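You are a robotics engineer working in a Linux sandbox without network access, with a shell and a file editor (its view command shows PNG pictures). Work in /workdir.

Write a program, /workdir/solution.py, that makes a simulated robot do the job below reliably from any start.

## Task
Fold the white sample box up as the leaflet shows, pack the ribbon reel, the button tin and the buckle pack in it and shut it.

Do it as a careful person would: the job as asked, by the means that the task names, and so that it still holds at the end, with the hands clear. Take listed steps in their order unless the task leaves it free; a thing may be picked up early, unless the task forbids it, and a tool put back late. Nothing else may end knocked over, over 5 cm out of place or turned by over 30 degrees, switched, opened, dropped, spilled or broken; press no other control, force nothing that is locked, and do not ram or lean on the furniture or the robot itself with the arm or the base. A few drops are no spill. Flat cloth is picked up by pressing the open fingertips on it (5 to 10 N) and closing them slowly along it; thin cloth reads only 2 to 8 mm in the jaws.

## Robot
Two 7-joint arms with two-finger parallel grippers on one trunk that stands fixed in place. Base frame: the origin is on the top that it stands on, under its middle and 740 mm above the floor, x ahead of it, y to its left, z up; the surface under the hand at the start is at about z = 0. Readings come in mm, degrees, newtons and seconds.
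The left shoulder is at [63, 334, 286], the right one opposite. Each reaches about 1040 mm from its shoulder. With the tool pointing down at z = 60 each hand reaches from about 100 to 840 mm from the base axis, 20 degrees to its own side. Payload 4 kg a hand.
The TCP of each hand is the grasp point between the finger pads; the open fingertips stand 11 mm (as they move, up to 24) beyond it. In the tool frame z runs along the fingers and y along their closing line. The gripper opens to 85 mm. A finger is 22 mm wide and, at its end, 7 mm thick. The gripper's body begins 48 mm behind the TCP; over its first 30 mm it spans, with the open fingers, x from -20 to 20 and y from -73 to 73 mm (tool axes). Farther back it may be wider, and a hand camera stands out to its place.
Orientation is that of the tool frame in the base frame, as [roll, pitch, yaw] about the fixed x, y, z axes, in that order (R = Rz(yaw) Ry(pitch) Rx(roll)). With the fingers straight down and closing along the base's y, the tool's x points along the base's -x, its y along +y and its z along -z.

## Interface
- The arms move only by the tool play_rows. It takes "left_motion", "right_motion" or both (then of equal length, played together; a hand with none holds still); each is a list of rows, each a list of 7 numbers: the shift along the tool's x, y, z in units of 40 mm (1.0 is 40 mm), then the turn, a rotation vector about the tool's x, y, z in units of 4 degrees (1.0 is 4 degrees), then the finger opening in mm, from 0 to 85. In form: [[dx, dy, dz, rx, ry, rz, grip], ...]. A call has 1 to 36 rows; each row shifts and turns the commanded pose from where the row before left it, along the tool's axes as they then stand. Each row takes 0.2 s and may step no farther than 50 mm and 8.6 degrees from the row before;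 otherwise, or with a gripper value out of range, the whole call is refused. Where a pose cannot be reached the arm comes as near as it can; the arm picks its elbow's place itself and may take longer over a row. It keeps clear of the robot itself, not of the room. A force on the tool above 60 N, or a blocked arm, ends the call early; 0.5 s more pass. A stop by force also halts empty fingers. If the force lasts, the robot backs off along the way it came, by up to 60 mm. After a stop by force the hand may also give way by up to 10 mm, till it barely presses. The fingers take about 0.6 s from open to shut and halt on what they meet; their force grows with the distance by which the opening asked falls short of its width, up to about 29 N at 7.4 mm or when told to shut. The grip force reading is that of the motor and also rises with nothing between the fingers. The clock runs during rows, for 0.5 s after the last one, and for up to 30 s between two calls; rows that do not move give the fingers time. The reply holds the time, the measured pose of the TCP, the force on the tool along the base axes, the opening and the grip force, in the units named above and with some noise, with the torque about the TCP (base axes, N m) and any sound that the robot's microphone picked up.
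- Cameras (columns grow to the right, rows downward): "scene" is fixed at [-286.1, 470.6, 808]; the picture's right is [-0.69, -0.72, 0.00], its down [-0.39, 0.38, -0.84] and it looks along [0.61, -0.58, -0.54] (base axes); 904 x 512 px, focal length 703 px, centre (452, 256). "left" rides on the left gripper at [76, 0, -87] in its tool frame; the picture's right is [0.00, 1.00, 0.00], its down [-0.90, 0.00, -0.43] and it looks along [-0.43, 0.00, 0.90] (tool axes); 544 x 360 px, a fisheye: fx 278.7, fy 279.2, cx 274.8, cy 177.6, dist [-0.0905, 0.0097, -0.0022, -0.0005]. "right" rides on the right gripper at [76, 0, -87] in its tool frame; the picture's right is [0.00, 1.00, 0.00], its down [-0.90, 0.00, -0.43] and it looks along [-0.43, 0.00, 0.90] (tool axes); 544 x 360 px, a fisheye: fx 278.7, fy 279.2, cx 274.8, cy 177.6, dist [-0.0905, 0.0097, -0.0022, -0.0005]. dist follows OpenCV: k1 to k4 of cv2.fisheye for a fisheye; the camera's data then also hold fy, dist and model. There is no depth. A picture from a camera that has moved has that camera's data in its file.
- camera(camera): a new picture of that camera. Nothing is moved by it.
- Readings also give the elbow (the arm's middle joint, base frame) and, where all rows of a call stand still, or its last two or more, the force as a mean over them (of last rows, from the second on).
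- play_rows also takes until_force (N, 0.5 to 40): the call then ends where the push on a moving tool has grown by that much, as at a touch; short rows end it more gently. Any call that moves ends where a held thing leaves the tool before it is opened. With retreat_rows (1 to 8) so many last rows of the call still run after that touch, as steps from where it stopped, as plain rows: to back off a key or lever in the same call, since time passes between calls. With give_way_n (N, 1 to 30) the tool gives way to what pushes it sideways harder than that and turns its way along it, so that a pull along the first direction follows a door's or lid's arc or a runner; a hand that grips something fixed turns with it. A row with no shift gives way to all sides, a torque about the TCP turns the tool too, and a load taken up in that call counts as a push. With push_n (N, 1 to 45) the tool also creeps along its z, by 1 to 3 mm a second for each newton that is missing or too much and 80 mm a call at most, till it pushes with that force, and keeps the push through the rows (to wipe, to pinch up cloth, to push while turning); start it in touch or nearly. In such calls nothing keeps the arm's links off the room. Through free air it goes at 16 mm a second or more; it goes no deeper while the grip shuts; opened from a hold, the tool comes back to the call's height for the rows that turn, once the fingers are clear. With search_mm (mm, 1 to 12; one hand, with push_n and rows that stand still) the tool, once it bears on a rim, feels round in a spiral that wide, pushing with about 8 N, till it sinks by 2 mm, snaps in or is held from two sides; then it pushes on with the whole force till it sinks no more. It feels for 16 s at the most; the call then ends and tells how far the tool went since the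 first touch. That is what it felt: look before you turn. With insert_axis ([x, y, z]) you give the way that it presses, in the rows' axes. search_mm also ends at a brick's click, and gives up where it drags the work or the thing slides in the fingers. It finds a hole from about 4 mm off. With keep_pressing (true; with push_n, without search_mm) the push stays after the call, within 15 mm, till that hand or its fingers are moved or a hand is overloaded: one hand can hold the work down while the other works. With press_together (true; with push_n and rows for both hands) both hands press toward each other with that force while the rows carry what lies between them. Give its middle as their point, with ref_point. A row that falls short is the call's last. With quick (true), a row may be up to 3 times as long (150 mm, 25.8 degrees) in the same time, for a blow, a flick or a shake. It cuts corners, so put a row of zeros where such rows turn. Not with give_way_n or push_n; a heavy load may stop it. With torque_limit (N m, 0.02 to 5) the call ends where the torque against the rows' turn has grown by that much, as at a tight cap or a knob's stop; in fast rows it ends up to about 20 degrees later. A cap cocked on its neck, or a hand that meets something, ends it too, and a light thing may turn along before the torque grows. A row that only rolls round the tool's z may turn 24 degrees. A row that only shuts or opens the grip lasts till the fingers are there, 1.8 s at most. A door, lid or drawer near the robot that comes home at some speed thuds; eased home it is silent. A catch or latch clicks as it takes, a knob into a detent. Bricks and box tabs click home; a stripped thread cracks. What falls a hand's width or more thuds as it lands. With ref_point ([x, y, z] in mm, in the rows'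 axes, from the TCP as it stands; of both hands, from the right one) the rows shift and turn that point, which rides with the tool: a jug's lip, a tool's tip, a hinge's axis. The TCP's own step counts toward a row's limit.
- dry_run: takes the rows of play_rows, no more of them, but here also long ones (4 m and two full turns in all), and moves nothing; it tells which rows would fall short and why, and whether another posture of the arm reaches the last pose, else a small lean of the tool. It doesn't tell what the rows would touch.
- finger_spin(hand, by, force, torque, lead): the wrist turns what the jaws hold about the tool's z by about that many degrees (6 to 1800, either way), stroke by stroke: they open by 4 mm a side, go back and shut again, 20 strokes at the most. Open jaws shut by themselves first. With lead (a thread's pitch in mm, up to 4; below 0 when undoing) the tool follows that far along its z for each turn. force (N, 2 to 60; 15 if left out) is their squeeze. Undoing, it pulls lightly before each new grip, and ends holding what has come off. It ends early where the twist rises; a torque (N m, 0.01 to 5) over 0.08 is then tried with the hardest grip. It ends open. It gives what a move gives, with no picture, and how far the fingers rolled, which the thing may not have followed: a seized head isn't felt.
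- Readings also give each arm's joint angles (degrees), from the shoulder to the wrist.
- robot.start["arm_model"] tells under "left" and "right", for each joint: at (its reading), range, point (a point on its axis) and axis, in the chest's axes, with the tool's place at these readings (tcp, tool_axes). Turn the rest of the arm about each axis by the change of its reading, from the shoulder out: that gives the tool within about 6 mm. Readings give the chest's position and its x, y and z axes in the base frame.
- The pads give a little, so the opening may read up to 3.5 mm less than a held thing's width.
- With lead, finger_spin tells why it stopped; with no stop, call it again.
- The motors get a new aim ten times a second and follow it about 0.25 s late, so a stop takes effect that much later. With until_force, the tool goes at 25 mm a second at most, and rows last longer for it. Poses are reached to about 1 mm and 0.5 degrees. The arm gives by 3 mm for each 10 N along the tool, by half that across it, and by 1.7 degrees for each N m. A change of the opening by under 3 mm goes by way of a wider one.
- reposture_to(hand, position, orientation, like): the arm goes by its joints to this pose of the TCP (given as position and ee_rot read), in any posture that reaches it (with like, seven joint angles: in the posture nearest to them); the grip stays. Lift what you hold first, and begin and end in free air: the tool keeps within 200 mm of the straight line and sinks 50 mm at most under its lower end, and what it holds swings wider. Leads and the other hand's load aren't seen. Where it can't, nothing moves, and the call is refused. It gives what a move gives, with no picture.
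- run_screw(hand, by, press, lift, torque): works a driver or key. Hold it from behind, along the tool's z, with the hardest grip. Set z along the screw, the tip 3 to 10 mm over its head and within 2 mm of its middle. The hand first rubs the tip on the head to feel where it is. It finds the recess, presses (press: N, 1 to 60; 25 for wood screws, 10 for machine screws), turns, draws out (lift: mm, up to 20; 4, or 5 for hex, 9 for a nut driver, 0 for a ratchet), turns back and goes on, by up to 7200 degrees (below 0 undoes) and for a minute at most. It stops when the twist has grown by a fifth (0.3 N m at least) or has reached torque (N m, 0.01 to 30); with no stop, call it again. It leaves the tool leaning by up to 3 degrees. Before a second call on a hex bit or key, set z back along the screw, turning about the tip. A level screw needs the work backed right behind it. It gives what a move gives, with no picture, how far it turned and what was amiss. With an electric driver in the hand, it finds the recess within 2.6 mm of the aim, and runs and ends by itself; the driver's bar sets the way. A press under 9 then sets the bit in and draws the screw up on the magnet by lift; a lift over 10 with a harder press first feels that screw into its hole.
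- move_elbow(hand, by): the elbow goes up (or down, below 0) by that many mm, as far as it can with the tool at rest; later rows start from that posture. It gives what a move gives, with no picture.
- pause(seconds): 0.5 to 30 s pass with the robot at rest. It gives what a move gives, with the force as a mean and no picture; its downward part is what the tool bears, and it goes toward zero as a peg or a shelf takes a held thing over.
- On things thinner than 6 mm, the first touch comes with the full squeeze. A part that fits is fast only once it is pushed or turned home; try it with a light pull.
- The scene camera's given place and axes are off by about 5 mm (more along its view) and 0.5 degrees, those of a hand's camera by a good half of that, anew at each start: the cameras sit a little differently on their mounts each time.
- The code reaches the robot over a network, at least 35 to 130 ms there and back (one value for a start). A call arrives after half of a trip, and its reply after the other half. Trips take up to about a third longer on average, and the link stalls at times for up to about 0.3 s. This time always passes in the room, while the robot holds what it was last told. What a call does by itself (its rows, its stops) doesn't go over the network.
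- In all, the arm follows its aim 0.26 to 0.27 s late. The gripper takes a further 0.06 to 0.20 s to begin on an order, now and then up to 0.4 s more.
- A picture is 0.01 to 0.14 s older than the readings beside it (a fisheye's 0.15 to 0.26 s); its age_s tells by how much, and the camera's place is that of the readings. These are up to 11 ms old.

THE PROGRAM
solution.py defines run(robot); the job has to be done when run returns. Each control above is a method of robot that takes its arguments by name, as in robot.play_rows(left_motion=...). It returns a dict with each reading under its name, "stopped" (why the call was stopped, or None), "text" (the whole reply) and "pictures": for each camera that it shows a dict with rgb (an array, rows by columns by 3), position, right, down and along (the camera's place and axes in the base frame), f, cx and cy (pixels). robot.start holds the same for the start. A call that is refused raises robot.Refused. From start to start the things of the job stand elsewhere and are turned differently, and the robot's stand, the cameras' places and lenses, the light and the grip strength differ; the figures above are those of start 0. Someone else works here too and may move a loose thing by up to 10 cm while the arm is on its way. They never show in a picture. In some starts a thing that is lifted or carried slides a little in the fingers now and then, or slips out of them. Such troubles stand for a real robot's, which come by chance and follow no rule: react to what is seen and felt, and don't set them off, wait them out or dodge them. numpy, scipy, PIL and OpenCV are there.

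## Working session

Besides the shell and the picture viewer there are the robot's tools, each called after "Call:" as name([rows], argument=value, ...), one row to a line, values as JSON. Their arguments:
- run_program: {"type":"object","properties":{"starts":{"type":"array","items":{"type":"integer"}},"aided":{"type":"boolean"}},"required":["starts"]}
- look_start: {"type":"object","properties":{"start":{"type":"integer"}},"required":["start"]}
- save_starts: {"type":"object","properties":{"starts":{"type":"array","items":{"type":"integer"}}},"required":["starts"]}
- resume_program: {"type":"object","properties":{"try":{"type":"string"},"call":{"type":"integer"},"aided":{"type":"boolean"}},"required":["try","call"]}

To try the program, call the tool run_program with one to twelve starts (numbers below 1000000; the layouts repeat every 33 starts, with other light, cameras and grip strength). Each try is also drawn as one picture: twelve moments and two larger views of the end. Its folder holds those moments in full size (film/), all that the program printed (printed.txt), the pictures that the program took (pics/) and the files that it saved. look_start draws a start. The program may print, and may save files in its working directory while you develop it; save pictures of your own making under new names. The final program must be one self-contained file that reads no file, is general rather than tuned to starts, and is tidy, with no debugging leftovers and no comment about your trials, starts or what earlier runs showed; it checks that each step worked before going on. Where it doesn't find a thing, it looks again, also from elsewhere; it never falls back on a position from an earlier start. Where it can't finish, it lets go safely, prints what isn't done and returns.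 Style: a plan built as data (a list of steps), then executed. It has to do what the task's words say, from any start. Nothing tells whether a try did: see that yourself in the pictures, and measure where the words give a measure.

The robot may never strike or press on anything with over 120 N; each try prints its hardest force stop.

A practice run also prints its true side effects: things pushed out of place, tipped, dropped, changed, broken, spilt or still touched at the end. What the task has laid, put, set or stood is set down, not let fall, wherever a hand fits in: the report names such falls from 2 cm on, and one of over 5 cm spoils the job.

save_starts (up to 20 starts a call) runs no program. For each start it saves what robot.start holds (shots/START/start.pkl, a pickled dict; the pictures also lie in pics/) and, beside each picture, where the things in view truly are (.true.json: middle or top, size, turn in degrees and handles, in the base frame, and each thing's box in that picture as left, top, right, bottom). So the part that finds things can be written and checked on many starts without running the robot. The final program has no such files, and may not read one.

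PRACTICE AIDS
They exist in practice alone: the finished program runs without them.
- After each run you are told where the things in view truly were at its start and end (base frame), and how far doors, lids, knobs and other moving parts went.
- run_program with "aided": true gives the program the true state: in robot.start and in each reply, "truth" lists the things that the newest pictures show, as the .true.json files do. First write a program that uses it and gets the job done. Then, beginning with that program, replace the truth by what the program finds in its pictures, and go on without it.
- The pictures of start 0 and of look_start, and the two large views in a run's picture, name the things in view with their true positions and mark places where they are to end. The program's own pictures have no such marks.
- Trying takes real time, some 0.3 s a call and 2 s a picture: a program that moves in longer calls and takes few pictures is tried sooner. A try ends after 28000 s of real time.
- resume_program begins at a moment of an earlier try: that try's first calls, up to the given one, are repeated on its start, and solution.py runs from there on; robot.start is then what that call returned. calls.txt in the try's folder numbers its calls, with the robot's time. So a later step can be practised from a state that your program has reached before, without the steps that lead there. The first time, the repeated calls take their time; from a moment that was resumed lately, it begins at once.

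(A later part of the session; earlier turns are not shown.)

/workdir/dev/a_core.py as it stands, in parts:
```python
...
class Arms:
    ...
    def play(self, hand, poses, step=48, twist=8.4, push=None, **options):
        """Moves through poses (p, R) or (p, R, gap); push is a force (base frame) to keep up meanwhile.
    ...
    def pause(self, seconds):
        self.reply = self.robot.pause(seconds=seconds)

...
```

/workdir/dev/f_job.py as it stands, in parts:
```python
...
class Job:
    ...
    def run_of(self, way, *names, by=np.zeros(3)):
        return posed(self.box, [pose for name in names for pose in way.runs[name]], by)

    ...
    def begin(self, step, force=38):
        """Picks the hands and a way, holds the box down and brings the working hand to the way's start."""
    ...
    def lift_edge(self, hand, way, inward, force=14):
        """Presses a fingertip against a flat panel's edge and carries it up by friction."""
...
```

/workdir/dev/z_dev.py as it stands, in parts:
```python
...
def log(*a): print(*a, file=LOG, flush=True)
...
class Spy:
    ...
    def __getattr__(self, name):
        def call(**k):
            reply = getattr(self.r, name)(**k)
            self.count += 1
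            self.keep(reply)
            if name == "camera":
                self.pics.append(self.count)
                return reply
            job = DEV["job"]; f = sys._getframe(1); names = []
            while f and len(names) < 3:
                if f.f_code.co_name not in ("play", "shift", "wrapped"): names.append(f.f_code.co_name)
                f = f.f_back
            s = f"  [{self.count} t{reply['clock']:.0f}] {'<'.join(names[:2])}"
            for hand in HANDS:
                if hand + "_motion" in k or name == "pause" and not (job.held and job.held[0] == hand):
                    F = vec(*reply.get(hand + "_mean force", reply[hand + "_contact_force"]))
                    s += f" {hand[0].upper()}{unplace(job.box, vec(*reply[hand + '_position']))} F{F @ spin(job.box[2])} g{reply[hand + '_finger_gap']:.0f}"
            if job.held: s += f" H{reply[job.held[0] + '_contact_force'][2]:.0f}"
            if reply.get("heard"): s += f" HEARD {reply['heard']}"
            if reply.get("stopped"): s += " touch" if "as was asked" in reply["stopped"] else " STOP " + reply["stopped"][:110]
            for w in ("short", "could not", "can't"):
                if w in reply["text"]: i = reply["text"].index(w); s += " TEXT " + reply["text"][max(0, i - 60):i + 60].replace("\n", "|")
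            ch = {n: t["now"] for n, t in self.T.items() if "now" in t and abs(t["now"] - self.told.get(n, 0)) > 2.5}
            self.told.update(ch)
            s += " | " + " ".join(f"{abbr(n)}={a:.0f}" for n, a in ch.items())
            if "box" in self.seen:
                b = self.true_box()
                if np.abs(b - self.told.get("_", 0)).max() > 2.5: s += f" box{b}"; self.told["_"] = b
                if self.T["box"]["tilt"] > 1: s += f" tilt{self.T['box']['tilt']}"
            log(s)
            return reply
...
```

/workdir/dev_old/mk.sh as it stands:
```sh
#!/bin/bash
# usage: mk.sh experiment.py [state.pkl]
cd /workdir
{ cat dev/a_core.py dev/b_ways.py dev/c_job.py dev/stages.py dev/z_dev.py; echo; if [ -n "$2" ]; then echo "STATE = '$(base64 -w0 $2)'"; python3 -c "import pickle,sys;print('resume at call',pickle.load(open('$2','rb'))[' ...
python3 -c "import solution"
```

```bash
        s += " " + " ".join(f"{abbr(n)}:{a:.0f}/{spy.T[n]['now']:.0f}" for n, a in sight.angles.items() if n in spy.seen and abs(a - spy.T[n]["now"]) > 6)
    log(s)
wrap_method(Sight, "fit", before_fit, after_fit)
wrap_method(Sight, "favours", None, lambda s, out, t, *a: log(f"  favours {out:.2f}"))
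wrap_method(Sight, "search", lambda s, *a: s.box, lambda s, out, t, *a: log(f"  search moved {s.box - t}"))
def after_thing(s, out, t, views, name, *a):
    T = DEV["spy"].T.get(name)
    log(f"  find {name}@{DEV['spy'].count} {out[0]} score {out[1]:.2f}", T and f"true {T['centre']} yaw {T['yaw']} tilt {T['tilt']}")
wrap_method(Sight, "find_thing", None, after_thing)
def after_view(v, out, t, camera, data, balls): v.call, v.balls = DEV["spy"].count, balls
wrap_method(View, "__init__", None, after_view)
def before_step(job, step):
    DEV["step"] = abbr(step.name) + step.action[0]; log(f"== {step} at call {DEV['spy'].count}, box {job.box}")
for action in ("fold", "tuck_in", "roll_and_lock", "swing_up", "stand_up", "shut", "pack"): wrap_method(Job, action, before_step)
def before_slide(job, legs):
    DEV["step"] = "slide"; DEV["slides"] += 1; log("== slide", *[f"{h} {g.P[-1]} {p[0]}->{p[-1]} ({len(p)})" for h, g, p in legs])
wrap_method(Job, "slide", before_slide)
def save_state(job, todo):
    spy = DEV["spy"]
    state = dict(count=spy.count, T=spy.T, sight=job.sight.__dict__, room=DEV["room"], angles=job.angles, loose=job.loose, packed=job.packed,
                 placed=job.placed, held=job.held and job.held[0], gap=job.arms.gap, todo=[str(s) for s in todo])
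    pickle.dump(state, open(f"state{spy.count:04d}.pkl", "wb")); pickle.dump(LOOKS, open("looks.pkl", "wb"))
    if DEV.get("until") and DEV["until"](job, todo): raise SystemExit
wrap_method(Job, "next_step", save_state)
def keep_room(room, *a): DEV["room"] = a
wrap_method(Room, "__init__", keep_room)
final_run, plain_init, plain_survey, plain_plan = run, Job.__init__, Job.survey, make_plan


def run(robot):
    global make_plan
    state = pickle.loads(base64.b64decode(STATE)) if STATE else None
    spy = Spy(robot, state["count"] if state else 0)
    DEV.update(spy=spy, troubles=[], err=[0], slides=0)
    def init(job, robot):
        plain_init(job, robot); DEV["job"] = job
        if state:
            spy.T = {**state["T"], **spy.T}
            job.sight.__dict__.update(state["sight"]); job.room = Room(*state["room"]); job.arms.gap = state["gap"]
            job.angles, job.loose, job.packed, job.placed = (state[k] for k in ("angles", "loose", "packed", "placed"))
            job.held = state["held"] and (state["held"], None)
            job.survey = lambda: None
    Job.__init__ = init
    if state: make_plan = lambda: [s for s in plain_plan() if str(s) in state["todo"]]
    try:
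        final_run(spy)
    except SystemExit:
        pass
    except Exception:
        log(traceback.format_exc()); print(traceback.format_exc()[-500:])
    pickle.dump(LOOKS, open("looks.pkl", "wb"))
    print(f"calls {spy.count} t{DEV['job'].arms.reply['clock']:.0f} cpu{time.process_time():.0f} slides {DEV['slides']} maxerr {max(DEV['err']):.1f}", *DEV["troubles"][:8], sep="; ")
E
cat > dev/mk.sh <<'E'
#!/bin/bash
# usage: mk.sh [final | state.pkl | -] [extra.py]
cd /workdir
cat dev/a_core.py dev/d_sight.py dev/b_ways.py dev/e_plan.py dev/f_job.py > solution.py
if [ "$1" != final ]; then { cat dev/z_dev.py; echo; if [ -f "$1" ]; then echo "STATE = '$(base64 -w0 $1)'"; else echo "STATE = None"; fi; [ -n "$2" ] && cat $2; } >> solution.py; fi
python3 -c "import ast;ast.parse(open('solution.py').read())" && (python3 -m pyflakes solution.py 2>/dev/null | head); wc -c solution.py
E
dev/mk.sh; mkdir -p tmp/w && cd tmp/w && python3 -c "
import sys; sys.path.insert(0,'/workdir'); import solution"; ls /workdir/runs/048_start33/pics | head -20
```

```text
94692 solution.py
000_left.json
000_left.png
000_right.json
000_right.png
000_scene.json
000_scene.png
005_left.json
005_left.png
007_left.json
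007_left.png
010_left.json
010_left.png
012_right.json
012_right.png
015_right.json
015_right.png
017_right.json
017_right.png
018_scene.json
018_scene.png
```

Call:
run_program(starts=[33,36], aided=true)

```text
start 33: the program ran to its end; ended at 707 s after 524 calls; force stops 0; side effects: none; picture: runs/049_start33/film.png
truly, at the start (base frame, mm): white sample box middle [462.0, -267.0, 2.0], turned 12.0 degrees; ribbon reel middle [793.0, -621.0, 19.0], turned 44.0 degrees; white sample box inside top [461.0, -265.0, 3.0], turned 12.0 degrees; button tin middle [735.0, -559.0, 18.0], turned 44.0 degrees; buckle pack middle [667.0, -488.0, 18.0], turned 44.0 degrees; sample box leaflet middle [281.0, -534.0, 133.0], turned 152.0 degrees; white sample box left front ear middle [366.0, -402.0, 2.0], turned to -0.0 degrees (shut 90.0, open 0.0); white sample box left side middle [342.0, -292.0, 2.0], turned to 0.0 degrees (shut 90.0, open 0.0); white sample box right lid wing middle [525.0, -26.0, 2.0], turned to 0.0 degrees (shut 90.0, open 0.0); white sample box wall top middle [491.0, -405.0, 2.0], turned to -0.0 degrees (shut 90.0, open 0.0); white sample box inner wall middle [497.0, -433.0, 2.0], turned to -0.0 degrees (shut 90.0, open 0.0); white sample box front wall middle [485.0, -377.0, 2.0], turned to -0.0 degrees (shut 90.0, open 0.0); white sample box right back ear middle [558.0, -132.0, 2.0], turned to 0.0 degrees (shut 90.0, open 0.0); white sample box lid middle [416.0, -52.0, 2.0], turned to -0.0 degrees (shut 90.0, open 0.0); white sample box lid flap middle [395.0, 48.0, 2.0], turned to 0.0 degrees (shut 90.0, open 0.0); white sample box back wall middle [438.0, -157.0, 2.0], turned to -0.0 degrees (shut 90.0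, open 0.0)
truly, at the end (base frame, mm): white sample box middle [441.0, -84.0, 2.0], turned 59.0 degrees; ribbon reel middle [793.0, -621.0, 19.0], turned 44.0 degrees; white sample box inside top [439.0, -83.0, 3.0], turned 59.0 degrees; button tin middle [735.0, -559.0, 18.0], turned 44.0 degrees; buckle pack middle [667.0, -488.0, 18.0], turned 44.0 degrees; white sample box lid flap middle [248.0, 31.0, 174.0], turned to 71.2 degrees (shut 90.0, open 0.0); white sample box wall top middle [513.0, -126.0, 52.0], turned to 91.7 degrees (shut 90.0, open 0.0); white sample box left lid wing middle [251.0, -75.0, 110.0], turned to 97.2 degrees (shut 90.0, open 0.0); white sample box front wall middle [516.0, -128.0, 27.0], turned to 89.4 degrees (shut 90.0, open 0.0); white sample box inner wall middle [509.0, -124.0, 27.0], turned to 87.5 degrees (shut 90.0, open 0.0); white sample box lid middle [286.0, 9.0, 94.0], turned to 10.1 degrees (shut 90.0, open 0.0); white sample box right front ear middle [547.0, -68.0, 27.0], turned to 89.6 degrees (shut 90.0, open 0.0); white sample box right lid wing middle [342.0, 79.0, 110.0], turned to 98.3 degrees (shut 90.0, open 0.0); white sample box left side middle [391.0, -167.0, 27.0], turned to 89.4 degrees (shut 90.0, open 0.0); white sample box right side middle [490.0, 0.0, 27.0], turned to 89.4 degrees (shut 90.0, open 0.0); white sample box left back ear middle [333.0, -99.0, 27.0], turned to 85.4 degrees (shut 90.0, open 0.0)
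truly, parts that move: white sample box left front ear turns from 90 (shut) to 0 (open) degrees: -0 at the start, -77.2 to 142.6 on the way, 89.6 at the end; white sample box left side turns from 90 (shut) to 0 (open) degrees: 0 at the start, 0 to 160.6 on the way, 89.4 at the end; white sample box right lid wing turns from 90 (shut) to 0 (open) degrees: 0 at the start, 0 to 171.2 on the way, 98.3 at the end; white sample box wall top turns from 90 (shut) to 0 (open) degrees: -0 at the start, -0 to 97.8 on the way, 91.7 at the end; white sample box inner wall turns from 90 (shut) to 0 (open) degrees: -0 at the start, -0 to 108.5 on the way, 87.5 at the end; white sample box front wall turns from 90 (shut) to 0 (open) degrees: -0 at the start, -0.1 to 90.5 on the way, 89.4 at the end; white sample box right back ear turns from 90 (shut) to 0 (open) degrees: 0 at the start, -76.6 to 146.3 on the way, 85.3 at the end; white sample box lid turns from 90 (shut) to 0 (open) degrees: -0 at the start, -2.8 to 27.7 on the way, 10.1 at the end
Stopped: the box is not to be seen as it should be.  Not done: stand up: back, pack: ribbon reel, pack: button tin, pack: buckle pack, shut: lid.
calls 524 t707 cpu87 slides 1 maxerr 4.9; 134:rfet:the right front ear has not stayed where; 219:frontr:the front has not stayed where it should; 405:backs:the back has not stayed where it should; 433:backs:the back has not stayed where it should; 454:backs:the box is not to be seen as it should b; 476:backs:the box is not to be seen as it should b; 498:backs:the box is not to be seen as it should b; 519:backs:the box is not to be seen as it should b

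start 36: the program ran to its end; ended at 477 s after 375 calls; force stops 0; side effects: none; picture: runs/049_start36/film.png
truly, at the start (base frame, mm): white sample box middle [295.0, 423.0, 2.0], turned 140.0 degrees; ribbon reel middle [529.0, 639.0, 19.0], turned -120.0 degrees; white sample box inside top [294.0, 422.0, 3.0], turned 140.0 degrees; button tin middle [602.0, 596.0, 18.0], turned -120.0 degrees; buckle pack middle [687.0, 546.0, 18.0], turned -120.0 degrees; white sample box inner wall middle [404.0, 552.0, 2.0], turned to -0.0 degrees (shut 90.0, open 0.0); white sample box wall top middle [386.0, 531.0, 2.0], turned to -0.0 degrees (shut 90.0, open 0.0); sample box leaflet middle [533.0, 175.0, 133.0], turned -138.0 degrees; white sample box front wall middle [368.0, 509.0, 2.0], turned to -0.0 degrees (shut 90.0, open 0.0); white sample box left front ear middle [461.0, 430.0, 2.0], turned to -0.0 degrees (shut 90.0, open 0.0); trimmings board middle [611.0, 591.0, 5.0], turned -120.0 degrees; white sample box right front ear middle [274.0, 588.0, 2.0], turned to -0.0 degrees (shut 90.0, open 0.0); white sample box left lid wing middle [237.0, 181.0, 2.0], turned to 0.0 degrees (shut 90.0, open 0.0); white sample box left side middle [388.0, 344.0, 2.0], turned to 0.0 degrees (shut 90.0, open 0.0); white sample box left back ear middle [316.0, 259.0, 2.0], turned to 0.0 degrees (shut 90.0, open 0.0); white sample box right side middle [202.0, 502.0, 2.0], turned to 0.0 degrees (shut 90.0, open 0.0)
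truly, at the end (base frame, mm): white sample box middle [258.0, 270.0, 2.0], turned -41.0 degrees; ribbon reel middle [529.0, 639.0, 19.0], turned -120.0 degrees; white sample box inside top [259.0, 272.0, 3.0], turned -41.0 degrees; button tin middle [602.0, 596.0, 18.0], turned -120.0 degrees; buckle pack middle [687.0, 546.0, 18.0], turned -120.0 degrees; white sample box inner wall middle [194.0, 195.0, 62.0], turned to 65.6 degrees (shut 90.0, open 0.0); white sample box wall top middle [180.0, 180.0, 45.0], turned to 29.1 degrees (shut 90.0, open 0.0); white sample box front wall middle [191.0, 192.0, 22.0], turned to 51.2 degrees (shut 90.0, open 0.0); white sample box right front ear middle [254.0, 162.0, 27.0], turned to 87.3 degrees (shut 90.0, open 0.0); white sample box left front ear middle [152.0, 250.0, 27.0], turned to 87.4 degrees (shut 90.0, open 0.0); white sample box right side middle [331.0, 208.0, 27.0], turned to 90.0 degrees (shut 90.0, open 0.0); white sample box left side middle [185.0, 333.0, 27.0], turned to 90.1 degrees (shut 90.0, open 0.0); white sample box right back ear middle [367.0, 292.0, 27.0], turned to 81.6 degrees (shut 90.0, open 0.0); white sample box left back ear middle [263.0, 381.0, 27.0], turned to 82.6 degrees (shut 90.0, open 0.0); white sample box left lid wing middle [318.0, 512.0, 2.0], turned to 0.0 degrees (shut 90.0, open 0.0); white sample box back wall middle [331.0, 356.0, 2.0], turned to 0.3 degrees (shut 90.0, open 0.0)
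truly, parts that move: white sample box inner wall turns from 90 (shut) to 0 (open) degrees: -0 at the start, -0 to 121.2 on the way, 65.6 at the end; white sample box wall top turns from 90 (shut) to 0 (open) degrees: -0 at the start, -0 to 58.1 on the way, 29.1 at the end; white sample box front wall turns from 90 (shut) to 0 (open) degrees: -0 at the start, -0.1 to 90.5 on the way, 51.2 at the end; white sample box left front ear turns from 90 (shut) to 0 (open) degrees: -0 at the start, -77.6 to 148.2 on the way, 87.4 at the end; white sample box right front ear turns from 90 (shut) to 0 (open) degrees: -0 at the start, -78.8 to 142 on the way, 87.3 at the end; white sample box left lid wing turns from 90 (shut) to 0 (open) degrees: 0 at the start, 0 to 0 on the way, 0 at the end; white sample box left side turns from 90 (shut) to 0 (open) degrees: 0 at the start, 0 to 160.7 on the way, 90.1 at the end; white sample box left back ear turns from 90 (shut) to 0 (open) degrees: 0 at the start, -77.5 to 146.3 on the way, 82.6 at the end
Stopped: the inner wall does not go down.  Not done: roll and lock: front, fold: left wing, fold: right wing, fold: flap, swing up: lid, stand up: back, pack: ribbon reel, pack: button tin, pack: buckle pack, shut: lid.
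calls 375 t477 cpu35 slides 2 maxerr 1.7; 210:frontr:the front has not stayed where it should; 242:frontr:the inner wall does not go down; 275:frontr:the inner wall does not go down; 308:frontr:the inner wall does not go down; 338:frontr:the card's edge slipped off the finger; 370:frontr:the inner wall does not go down
```

```bash
cd /workdir && ls runs/049_start33 | head -8; grep -E "^==|fit@|favours|^!!|search" runs/049_start33/log.txt | cut -c1-150 | head -84
```

```text
calls.txt
film
film.png
log.txt
looks.pkl
pics
printed.txt
solution.py
  fit@15 share 0.99 n1166 moved[-0.2 -0.9 -0.2] sd[0.4 0.3 0.1] ERR[-0.2  0.1 -0.2] 
== fold: right side at call 15, box [ 461.8 -266.9   11.8]
  fit@19 share 0.98 n397 moved[ 0.1 -0.  -0. ] sd[0.4 0.4 0.1] ERR[-0.1  0.1 -0.2] 
  fit@30 share 0.91 n359 moved[ 1.4 -2.5  0. ] sd[0.4 0.4 0.1] ERR[ 0.3  0.6 -0.2] 
  favours 0.91
  fit@46 share 0.80 n367 moved[-0.6 -0.5 -0.7] sd[0.4 0.5 0.1] ERR[ 0.2 -0.2  0.1] 
== slide right [96.5  0.  52. ] [ 461.2 -270.2   11.1]->[441.2 -90.2  61.1] (11)
  fit@53 share 0.88 n604 moved[-2.9  5.5 -0. ] sd[0.3 0.4 0.1] ERR[ 0.2 -0.8  0.1] 
  fit@62 share 0.83 n529 moved[ 1.  -0.1 -0.1] sd[0.4 0.3 0.1] ERR[1.4 0.5 0.1] rbe:-48/-41
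== fold: left side at call 62, box [442.4 -90.5  61.1]
  fit@67 share 0.80 n458 moved[ 0.1 -0.2  0. ] sd[0.4 0.3 0.1] ERR[1.5 0.3 0.1] 
  fit@76 share 0.84 n353 moved[ 0.3 -1.1 -0.2] sd[0.4 0.3 0.1] ERR[ 0.8  0.2 -0. ] 
  favours 0.82
  fit@89 share 0.70 n352 moved[ 1.5  2.2 -0.9] sd[0.5 0.4 0.1] ERR[0.5 0.7 0. ] 
== tuck in: left back ear at call 89, box [444.5 -89.3  60. ]
  fit@93 share 0.79 n396 moved[-0.4 -0.8 -0. ] sd[0.4 0.4 0.1] ERR[ 0.1 -0.1 -0. ] 
  favours 0.25
  fit@100 share 0.77 n333 moved[ 0.6  0.2 -0.3] sd[0.4 0.4 0.1] ERR[ 0.6  0.1 -0.3] 
== tuck in: left front ear at call 100, box [444.6 -89.9  59.7]
  fit@107 share 0.86 n546 moved[-3.1  3.8  0.4] sd[0.4 0.3 0.1] ERR[ 1.5 -0.1  0.1] 
  fit@116 share 0.87 n367 moved[ 0.3 -0.4  0. ] sd[0.4 0.3 0.1] ERR[0.8 0.5 0.1] 
  favours 0.48
  fit@123 share 0.92 n292 moved[-0.3  0.2  0. ] sd[0.4 0.3 0.1] ERR[0.5 0.7 0.1] 
== tuck in: right front ear at call 123, box [441.5 -86.3  60.1]
  fit@127 share 0.94 n338 moved[0.1 0.  0. ] sd[0.4 0.3 0.1] ERR[0.6 0.7 0.1] 
  favours -0.15
!! tuck_in: Trouble the right front ear has not stayed where it should
  fit@142 share 0.83 n601 moved[-1.   1.1  0. ] sd[0.3 0.3 0.1] ERR[0.6 0.8 0.1] rfe:-46/83
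== tuck in: right back ear at call 142, box [440.6 -85.2  60.1]
  fit@146 share 0.79 n662 moved[-0.3 -0.  -0. ] sd[0.3 0.3 0.1] ERR[0.3 0.8 0.1] rs:93/85 rfe:-40/83
  fit@155 share 0.83 n408 moved[ 0.6 -0.4  0.1] sd[0.4 0.3 0.1] ERR[0.9 0.4 0.2] rs:92/85 rfe:-38/83
  favours 0.79
  fit@162 share 0.83 n373 moved[ 0.6  0.1 -0.1] sd[0.4 0.3 0.1] ERR[1.5 0.5 0.1] rfe:-39/83
== tuck in: right front ear at call 162, box [441.5 -85.5  60.1]
  fit@169 share 0.69 n604 moved[-0.9 -0.3 -0.1] sd[0.3 0.3 0.1] ERR[0.6 0.2 0.1] rfe:-40/83
  fit@179 share 0.85 n353 moved[ 0.2 -0.1  0.1] sd[0.4 0.3 0.1] ERR[0.8 0.1 0.2] rfe:-40/83
  favours 0.16
  fit@186 share 0.92 n290 moved[0.2 0.5 0.1] sd[0.4 0.3 0.1] ERR[0.9 0.6 0.3] 
== roll and lock: front at call 186, box [440.9 -85.4  60.3]
  fit@192 share 0.84 n423 moved[-2.4  3.4 -0.2] sd[0.4 0.3 0.1] ERR[1.5 1.  0.1] 
  fit@201 share 0.73 n386 moved[-0.3 -0.7 -0. ] sd[0.3 0.3 0.1] ERR[0.2 0.3 0.1] 
  favours -0.83
!! roll_and_lock: Trouble the front has not stayed where it should
  fit@227 share 0.78 n618 moved[-0.6  0.6 -0. ] sd[0.4 0.3 0.1] ERR[ 0.8 -0.2  0.1] 
== roll and lock: front at call 227, box [437.8 -82.2  60.1]
  fit@232 share 0.66 n523 moved[-0.6  0.5 -0. ] sd[0.5 0.3 0.1] ERR[0.3 0.3 0. ] top:-0/9
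  fit@241 share 0.59 n387 moved[ 0.2 -0.8  0. ] sd[0.7 0.4 0.1] ERR[0.5 0.5 0. ] top:-0/9 inner:-0/11
  favours 0.72
  fit@263 share 0.67 n421 moved[ 2.3 -1.1  0.1] sd[0.4 0.4 0.1] ERR[0.2 0.9 0.2] inner:91/85
== fold: right wing at call 263, box [437.2 -82.1  60.2]
  fit@270 share 0.79 n634 moved[0.2 0.8 0. ] sd[0.3 0.4 0.1] ERR[0.3 0.7 0.2] inner:93/85
  fit@279 share 0.85 n388 moved[ 0. -0.  0.] sd[0.4 0.4 0.1] ERR[0.4 0.7 0.3] 
  favours 0.94
  fit@292 share 0.82 n445 moved[0.3 1.3 0.3] sd[0.4 0.4 0.1] ERR[ 0.   0.9 -0.5] 
== fold: left wing at call 292, box [437.  -81.1  60.5]
  fit@299 share 0.78 n759 moved[0.2 0.  0.2] sd[0.4 0.4 0.1] ERR[ 0.2  1.  -0.3] inner:93/85
  fit@309 share 0.79 n439 moved[-0.7  0.1 -0.1] sd[0.4 0.4 0.1] ERR[-0.4  1.  -0.4] inner:93/85
  favours 0.88
  fit@324 share 0.68 n451 moved[-0.3  0.8 -0.1] sd[0.4 0.4 0.1] ERR[-1.1  1.2 -0.5] inner:93/85
== fold: flap at call 324, box [435.9 -80.8  60.5]
  fit@330 share 0.66 n481 moved[0.1 0.7 0.2] sd[0.4 0.4 0.1] ERR[-0.9  1.9 -0.4] 
  fit@341 share 0.77 n458 moved[ 0.2  0.  -0. ] sd[0.3 0.4 0.1] ERR[-0.7  1.9 -0.4] inner:91/85
  favours 0.71
  fit@356 share 0.73 n438 moved[-0.9  0.6  0. ] sd[0.5 0.4 0.1] ERR[ 0.2  1.5 -0.3] inner:93/85
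== swing up: lid at call 356, box [437.2 -80.5  60.7]
  fit@363 share 0.78 n628 moved[-1.1 -0.2 -0.1] sd[0.5 0.4 0.1] ERR[-0.8  1.2 -0.5] inner:92/85
  fit@372 share 0.81 n532 moved[1.2 0.1 0.1] sd[0.4 0.4 0.1] ERR[ 0.4  1.4 -0.4] inner:93/85
  favours 0.60
  fit@383 share 0.73 n521 moved[ 0.7 -0.2  0. ] sd[0.6 0.5 0.1] ERR[1.1 1.2 0.6] back:8/14 lid:5/-3
== stand up: back at call 383, box [438.1 -80.8  60.6]
  fit@389 share 0.63 n717 moved[-1.  -0.2 -0.1] sd[0.5 0.4 0.1] ERR[1.1 1.  0.5] lid:6/-3
  fit@398 share 0.62 n416 moved[ 0.6 -0.3 -0. ] sd[0.7 0.5 0.1] ERR[0.7 0.8 0.5] back:8/15
  favours -0.66
!! stand_up: Trouble the back has not stayed where it should
  fit@413 share 0.70 n710 moved[ 1.6 -1.5 -0.8] sd[0.4 0.4 0.2] ERR[-1.6  1.2 -0.3] inner:93/87 back:13/20 lid:7/-1 flap:52/72
== stand up: back at call 413, box [439.4 -82.8  59.7]
  fit@417 share 0.71 n634 moved[-0.2  0.1 -0.1] sd[0.4 0.4 0.1] ERR[-1.8  1.3 -0.4] back:13/20 lid:8/-1
  fit@426 share 0.53 n417 moved[ 1.8 -0.4  0.3] sd[0.7 0.5 0.2] ERR[ 0.1  0.9 -0.1] back:10/20 flap:52/72
  favours -0.15
!! stand_up: Trouble the back has not stayed where it should
  fit@441 share 0.55 n735 moved[-1.5  0.8 -0.6] sd[0.4 0.4 0.2] ERR[-1.5  1.7  0.3] flap:51/71
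== stand up: back at call 441, box [439.5 -82.3  59.3]
  fit@445 share 0.52 n656 moved[-1.3  0.8 -0.1] sd[0.4 0.4 0.2] ERR[-2.8  2.5  0.2] back:15/40 flap:52/71
  fit@454 share 0.36 n393 moved[-0.3  0.2  0.5] sd[0.7 0.5 0.3] ERR[-3.1  2.7  0.7] back:15/40 flap:51/71
```

```bash
cd /workdir && awk '/== roll and lock/{c++} c==1' runs/049_start36/log.txt | cut -c1-170 | tail -n +12 | head -28
```

```text
  [187 t271] go<hover R[ -19.8 -176.3  137. ] F[ 0.2 -0.2 -0.2] g60 H39 | 
  [188 t272] go<hover R[ -20.  -175.2  135.8] F[ 0.4 -0.5  1.1] g60 H38 | 
  fit@191 share 0.84 n365 moved[0.2 0.1 0. ] sd[0.3 0.3 0.1] ERR[ 0.1 -0.6 -0.6] 
  [192 t274] begin<roll_and_lock R[ -20.  -174.6   45.7] F[ 0.1 -0.6 -0.2] g60 H39 | 
  [193 t274] reach<lift_edge R[ -19.9 -171.5   25.5] F[-0.6 -0.   0.2] g60 H38 | 
  [194 t275] touch<lift_edge R[ -19.5 -171.4   21.3] F[0.8 0.  0.7] g60 H38 touch | 
  [195 t277] lift_edge<roll_and_lock R[ -19.8 -163.4   20.8] F[ 0.2 -5.2  4.6] g62 H38 | 
  [196 t277] lift_edge<roll_and_lock R[ -19.9 -162.8   20.5] F[-0.2 -9.6  4.3] g63 H38 | 
  [197 t278] lift_edge<roll_and_lock R[ -20.1 -162.3   20.1] F[  0.7 -12.5   6.7] g63 H38 | 
  [198 t280] lift_edge<roll_and_lock R[ -20.2 -134.4   66.8] F[ 1.5 -7.1  8.4] g62 H38 | inner=47 top=20
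  [199 t284] roll_and_lock<work_through R[ -20.  -120.    98.8] F[-0.  -2.   0.5] g50 H38 | inner=33 top=14 front=73 lfe=88 rfe=87 rs=85
  [200 t288] roll_and_lock<work_through R[-19.6 -72.5  30.4] F[0.7 2.9 1.1] g31 H38 | inner=100 top=52 front=88
  [201 t290] roll_and_lock<work_through R[-19.7 -83.   27.8] F[-0.2  4.5  0.3] g9 H38 | inner=121 top=58 rfe=90 rs=88
  [202 t291] set_gap<roll_and_lock R[-19.8 -82.3  28.8] F[-0.3  2.   0.5] g30 H38 | inner=115 top=50
  [203 t293] roll_and_lock<work_through R[-19.8 -83.5  88.1] F[0.5 0.3 0.4] g30 H38 | inner=75 top=32 front=60 rfe=87
  [204 t294] roll_and_lock<work_through R[-20.7 -79.6  88.7] F[0.1 0.5 0.5] g0 H39 | front=52
  [205 t295] touch<roll_and_lock R[-20.3 -79.2  79.9] F[0.2 0.2 0.4] g0 H38 touch | inner=85 top=35
  [206 t298] stay<roll_and_lock R[-20.2 -77.   77.5] F[ 2.6 -3.  17.5] g0 H38 | lfe=93 rfe=92
  [207 t299] roll_and_lock<work_through R[-18.7 -79.6 113.4] F[ 0.6 -0.  -0.1] g0 H39 | inner=66 top=29 lfe=87 rfe=87
  favours -0.56
!! roll_and_lock: Trouble the front has not stayed where it should
  [211 t300] release<work_through R[-19.1 -79.3 113.4] F[-0.2 -0.2  0.1] g0 H39 | 
  [212 t301] let_go<release L[-4.7 57.5 54. ] F[ 0.7 -0.5 -0.4] g0 | 
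  [213 t302] let_go<release L[-14.   73.9  70.5] F[-1.2  1.1  0.6] g0 | 
  [214 t304] park<overview L[  0.5 151.8 390.8] F[-0.9 -0.3  0.5] g0 | 
  [216 t306] park<overview R[ 153.8 -132.5  392.1] F[ 0.5  0.2 -0.4] g0 | 
  fit@218 share 0.68 n583 moved[-0.1  0.2 -0. ] sd[0.4 0.4 0.1] ERR[ 0.  -0.4  0.4] front:0/50 inner:0/66
```

```bash
cd /workdir && awk '/== roll and lock/{c++} c>=1' runs/049_start33/log.txt | grep -E "lift_edge<|\] roll_and|set_gap|touch<roll|stay<roll" | cut -c1-150 | sed 's/<work_through//; s/roll_and_lock/roll/g' | head -26; awk '/== swing up/{c++} c>=1' runs/049_start33/log.txt | grep -E "\] (swing|stand|close|pause|set_gap)" | cut -c1-150 | sed 's/<work_through//'| head -16; ls runs/049_start36/state* | tail -8 | xargs -n1 basename | xargs
```

```text
  [205 t313] lift_edge<roll R[   1.1 -163.3   21.1] F[ 1.  -5.5  0. ] g62 H37 | 
  [206 t314] lift_edge<roll R[   1.5 -162.6   21.4] F[  1.8 -11.7  -0.2] g63 H36 | 
  [207 t315] lift_edge<roll R[   1.5 -136.8   67. ] F[ 0.3 -8.4  5.8] g63 H36 | top=29 inner=32
  [208 t319] roll R[  -0.6 -117.8   97.3] F[-0.  -0.1  0.5] g50 H37 | top=9 inner=11
  [209 t324] roll R[ -0.3 -74.2  28.4] F[ 0.2  0.4 -0.1] g31 H37 | 
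  [210 t325] roll R[  0.7 -83.8  30.1] F[ 0.4 -0.6  0. ] g0 H36 | 
  [211 t326] set_gap<roll R[  0.1 -84.1  30.5] F[ 0.1 -0.   0. ] g30 H36 | 
  [212 t328] roll R[  0.6 -83.3  90.3] F[ 0.3 -0.4  0.1] g30 H38 | 
  [213 t329] roll R[  0.2 -79.5  88.2] F[-0.3  0.1 -0. ] g0 H36 | 
  [214 t330] touch<roll R[ -0.5 -79.7  73.7] F[ 0.9 -0.2 -0.3] g0 H37 | 
  [215 t332] stay<roll R[ -0.4 -80.1  26.9] F[ 0.2 -0.  -0. ] g0 H37 | 
  [216 t333] roll R[  0.1 -80.2  76.1] F[-0.2 -0.1  1.1] g0 H37 | 
  [245 t371] lift_edge<roll R[   0.9 -160.2   21. ] F[ 1.2 -3.   1.4] g61 H37 | 
  [246 t372] lift_edge<roll R[   0.7 -159.    21.5] F[ 0.9 -8.2  2.1] g62 H35 | 
  [247 t372] lift_edge<roll R[   0.6 -158.3   22.5] F[  0.9 -11.2   3.2] g62 H37 | 
  [248 t373] lift_edge<roll R[   0.6 -157.8   23. ] F[  2.6 -11.1   3. ] g63 H36 | inner=14
  [249 t374] lift_edge<roll R[   0.7 -157.6   22.9] F[  0.3 -12.1   4.1] g63 H36 | 
  [250 t376] lift_edge<roll R[   0.4 -127.1   62.3] F[ 0.4 -4.9  0.7] g61 H37 | top=32 inner=33 front=9
  [251 t379] roll R[   1.2 -121.4  101.3] F[ 1.1 -1.5  0.7] g50 H36 | lfe=88 ls=86 top=22 inner=22 front=74 rfe=88
  [252 t384] roll R[ -0.3 -74.8  31.3] F[ 0.  -2.9  5.3] g32 H36 | lfe=90 ls=90 top=98 inner=54 front=90
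  [253 t385] roll R[ -0.2 -80.8  32. ] F[-1.9  1.9  9.2] g22 H36 | top=86 inner=79
  [254 t387] roll R[ -0.4 -86.4  32.6] F[-0.6 -0.9  6.5] g9 H37 | top=72 inner=108
  [255 t388] set_gap<roll R[ -0.3 -86.4  32.8] F[ 0.1 -0.3  0.2] g30 H37 | top=76 inner=103
  [256 t389] roll R[ -0.7 -87.3  89.9] F[-0.1 -0.4 -0.1] g30 H37 | 
  [257 t390] roll R[  0.4 -79.   87.8] F[-0.3  0.1 -0.1] g0 H37 | 
  [258 t392] touch<roll R[  0.5 -78.4  77.5] F[-0.2 -0.6  0.9] g0 H36 HEARD click, click touch | top=81 inner=98
  [374 t523] swing_up L[ -0.4 309.6  41.4] F[0.3 0.1 0.5] g57 H21 | 
  [375 t524] swing_up L[ -0.  300.8  41.8] F[ 0.6 -2.2 -0.4] g3 H22 | flap=89
  [376 t525] close<swing_up L[ -0.  300.8  41.8] F[ 0.4 -2.8  0. ] g3 H22 | 
  [377 t527] swing_up L[  0.2 193.8 226.7] F[-0.3 -1.7 -3.3] g3 H22 | rbe=87 lid=8 flap=28 back=54
  [378 t531] pause<swing_up L[  0.3 193.7 226.8] F[-0.  -1.1 -3.9] g3 H21 | 
  [379 t532] set_gap<swing_up L[  0.2 193.8 227.3] F[ 0.  -0.  -0.4] g60 H22 | rbe=83 flap=57 back=14
  [380 t534] swing_up L[  0.2 194.2 277.6] F[-0.4 -0.2 -0.2] g60 H21 | lid=-3
  [400 t555] stand_up L[ 36.8  78.  114.6] F[-0.7 -0.4  0.5] g0 H20 | back=20 rfe=91 box[442. -85.  60.]
  [401 t558] pause<stand_up L[ 36.6  78.2 115. ] F[0.  0.1 0.1] g0 H19 | 
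  [402 t562] stand_up L[ 38.  270.6 259.5] F[ 1.  -0.5  0.3] g0 H19 | flap=72
  [428 t591] stand_up L[ 36.5  79.7 115.4] F[0.  2.1 2. ] g0 H20 | top=92 inner=88 rbe=90 lid=28 back=90
  [429 t594] pause<stand_up L[ 36.5  79.6 115.8] F[0.3 2.1 1.4] g0 H20 | 
  [430 t598] stand_up L[ 37.8 270.5 258.9] F[-0.3 -0.7 -0.1] g0 H20 | rbe=86 lid=11 lbe=86
state0112.pkl state0134.pkl state0174.pkl state0218.pkl state0250.pkl state0283.pkl state0316.pkl state0346.pkl
```

```bash
cd /workdir && cat > dev/y1.py <<'E'
def roll(job, step):
    arms = job.arms
    hand, way = job.begin(step)
    job.lift_edge(hand, way, Y)
    arms.pause(2)
    arms.play(hand, job.run_of(way, "under"))
    for pose in job.run_of(way, "up", "over", "pinch"): arms.play(hand, [pose])
    raise SystemExit
Job.roll_and_lock = roll
E
sed -i 's/abs(t\["now"\] - self.told.get(n, 0)) > 2.5/abs(t["now"] - self.told.get(n, 0)) > 1.5/' dev/z_dev.py
cp runs/049_start36/state0174.pkl tmp/s36_174.pkl; dev/mk.sh tmp/s36_174.pkl dev/y1.py
cat > dev/lg.sh <<'E'
#!/bin/bash
# lg.sh [run dir or ""] [grep pattern] [tail n]
d=${1:-$(ls -d /workdir/runs/* | tail -1)}; [ -d "$d" ] || d=$(ls -d /workdir/runs/*$1 | tail -1)
grep -E "${2:-.}" $d/log.txt | sed -E 's/<work_through//; s/roll_and_lock/roll/g; s/\[ +/[/g; s/ +/ /g; s/ t[0-9]+\]/]/; s/\. / /g; s/\.\]/]/g' | cut -c1-${W:-170} | tail -${3:-40}
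E
chmod +x dev/lg.sh
```

```text
202461 solution.py
```

Call:
resume_program(try="049_start36", call=174, aided=true)

```text
start 36: the program ran to its end; ended at 301 s after 45 calls; force stops 0; side effects: trim box is still touched; picture: runs/050_start36/film.png
truly, at the start (base frame, mm): white sample box middle [295.0, 423.0, 2.0], turned 140.0 degrees; ribbon reel middle [529.0, 639.0, 19.0], turned -120.0 degrees; white sample box inside top [294.0, 422.0, 3.0], turned 140.0 degrees; button tin middle [602.0, 596.0, 18.0], turned -120.0 degrees; buckle pack middle [687.0, 546.0, 18.0], turned -120.0 degrees; white sample box inner wall middle [404.0, 552.0, 2.0], turned to -0.0 degrees (shut 90.0, open 0.0); white sample box wall top middle [386.0, 531.0, 2.0], turned to -0.0 degrees (shut 90.0, open 0.0); sample box leaflet middle [533.0, 175.0, 133.0], turned -138.0 degrees; white sample box front wall middle [368.0, 509.0, 2.0], turned to -0.0 degrees (shut 90.0, open 0.0); white sample box left front ear middle [461.0, 430.0, 2.0], turned to -0.0 degrees (shut 90.0, open 0.0); trimmings board middle [611.0, 591.0, 5.0], turned -120.0 degrees; white sample box right front ear middle [274.0, 588.0, 2.0], turned to -0.0 degrees (shut 90.0, open 0.0); white sample box left lid wing middle [237.0, 181.0, 2.0], turned to 0.0 degrees (shut 90.0, open 0.0); white sample box left side middle [388.0, 344.0, 2.0], turned to 0.0 degrees (shut 90.0, open 0.0); white sample box left back ear middle [316.0, 259.0, 2.0], turned to 0.0 degrees (shut 90.0, open 0.0); white sample box right side middle [202.0, 502.0, 2.0], turned to 0.0 degrees (shut 90.0, open 0.0)
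truly, at the end (base frame, mm): white sample box middle [257.0, 270.0, 1.0], turned -41.0 degrees; ribbon reel middle [529.0, 639.0, 19.0], turned -120.0 degrees; white sample box inside top [258.0, 272.0, 3.0], turned -41.0 degrees; button tin middle [602.0, 596.0, 18.0], turned -120.0 degrees; buckle pack middle [687.0, 546.0, 18.0], turned -120.0 degrees; white sample box front wall middle [183.0, 186.0, 2.0], turned to -0.0 degrees (shut 90.0, open 0.0); white sample box left front ear middle [149.0, 249.0, 27.0], turned to 83.2 degrees (shut 90.0, open 0.0); white sample box back wall middle [330.0, 355.0, 2.0], turned to 0.3 degrees (shut 90.0, open 0.0); white sample box wall top middle [164.0, 164.0, 2.0], turned to 7.9 degrees (shut 90.0, open 0.0); white sample box left back ear middle [262.0, 380.0, 27.0], turned to 84.0 degrees (shut 90.0, open 0.0); white sample box right back ear middle [366.0, 291.0, 27.0], turned to 82.1 degrees (shut 90.0, open 0.0); white sample box inner wall middle [148.0, 145.0, 14.0], turned to 20.3 degrees (shut 90.0, open 0.0); white sample box right front ear middle [251.0, 159.0, 28.0], turned to 80.4 degrees (shut 90.0, open 0.0); white sample box left side middle [184.0, 334.0, 27.0], turned to 89.2 degrees (shut 90.0, open 0.0); white sample box right side middle [330.0, 207.0, 27.0], turned to 89.0 degrees (shut 90.0, open 0.0); white sample box lid middle [400.0, 436.0, 2.0], turned to -0.4 degrees (shut 90.0, open 0.0)
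truly, parts that move: white sample box inner wall turns from 90 (shut) to 0 (open) degrees: -0 at the start, -0 to 43.6 on the way, 20.3 at the end; white sample box wall top turns from 90 (shut) to 0 (open) degrees: -0 at the start, -0 to 21.8 on the way, 7.9 at the end; white sample box front wall turns from 90 (shut) to 0 (open) degrees: -0 at the start, -0.1 to 4.3 on the way, -0 at the end; white sample box left front ear turns from 90 (shut) to 0 (open) degrees: -0 at the start, -77.1 to 148.2 on the way, 83.2 at the end; white sample box right front ear turns from 90 (shut) to 0 (open) degrees: -0 at the start, -78.8 to 142.6 on the way, 80.4 at the end; white sample box left lid wing turns from 90 (shut) to 0 (open) degrees: 0 at the start, 0 to 0 on the way, 0 at the end; white sample box left side turns from 90 (shut) to 0 (open) degrees: 0 at the start, 0 to 160.5 on the way, 89.2 at the end; white sample box left back ear turns from 90 (shut) to 0 (open) degrees: 0 at the start, -77.1 to 148.2 on the way, 84 at the end
calls 219 t301 cpu5 slides 0 maxerr 0.5
```

```bash
cd /workdir && dev/lg.sh "" . 25
```

```text
 [195] lift_edge<roll R[-20.6 -162.3 20.2] F[0.5 -12 5.7] g63 H39 | 
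 [196] lift_edge<roll R[-20.5 -136.2 65.9] F[1.4 -8.5 8.5] g63 H38 | inner=42 top=22
 [197] pause<roll R[-20.6 -135.3 66.5] F[0.9 -7.3 7.2] g62 H38 | inner=44
 [198] roll R[-20.6 -209 24.2] F[-0.5 -0.7 3.3] g0 H38 | inner=20 top=8
 [199] roll R[-19.3 -201.5 26.2] F[-0.4 -0.3 0.6] g0 H38 | 
 [200] roll R[-19.5 -198 43.4] F[0.5 -2.4 0.1] g0 H38 | inner=23 top=10 front=4
 [201] roll R[-20.6 -192.3 59.6] F[0.4 -0.6 0.5] g0 H38 | inner=20 top=8 front=-0
 [202] roll R[-20 -182 72.8] F[0.1 0.1 -0.3] g0 H38 | 
 [203] roll R[-19.5 -168.8 86.4] F[0.4 -1 1.1] g0 H38 | 
 [204] roll R[-20.1 -153.3 96.7] F[-0.3 0.2 -0.5] g0 H38 | 
 [205] roll R[-20.3 -135 104.5] F[-0.1 0.2 -0.2] g0 H38 | 
 [206] roll R[-20.3 -115.9 109.3] F[0.8 0.3 0 ] g0 H38 | 
 [207] roll R[-19.4 -123.8 101.5] F[0.1 0.9 0 ] g50 H40 | 
 [208] roll R[-20.4 -102.4 97.4] F[0.7 0.5 0 ] g50 H39 | 
 [209] roll R[-19.9 -88.6 88.2] F[0.5 0.5 -0.6] g50 H38 | 
 [210] roll R[-19.4 -78.9 79.2] F[-0.4 -0.2 0 ] g50 H37 | 
 [211] roll R[-20.6 -75.8 67.2] F[-0.1 -0.8 0.2] g50 H38 | 
 [212] roll R[-19.6 -75.9 59.7] F[-0.3 -0.4 0 ] g46 H38 | 
 [213] roll R[-19.9 -75.1 52.8] F[0.5 0.6 0.1] g42 H38 | 
 [214] roll R[-20.1 -75.4 46.5] F[-0.5 0.6 0.5] g34 H39 | 
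 [215] roll R[-19.7 -75.9 40.2] F[-0.8 -0.6 -0.4] g32 H39 | 
 [216] roll R[-20.7 -73.9 30.2] F[0.3 -0.7 -0.4] g32 H39 | 
 [217] roll R[-19.4 -79.9 29.6] F[0 -0.5 0.3] g19 H38 | 
 [218] roll R[-19.7 -82.6 29.8] F[-0.1 1.3 0.5] g10 H39 | 
 [219] roll R[-20.3 -83.6 30 ] F[0.4 0.5 -0.4] g0 H38 | 
```

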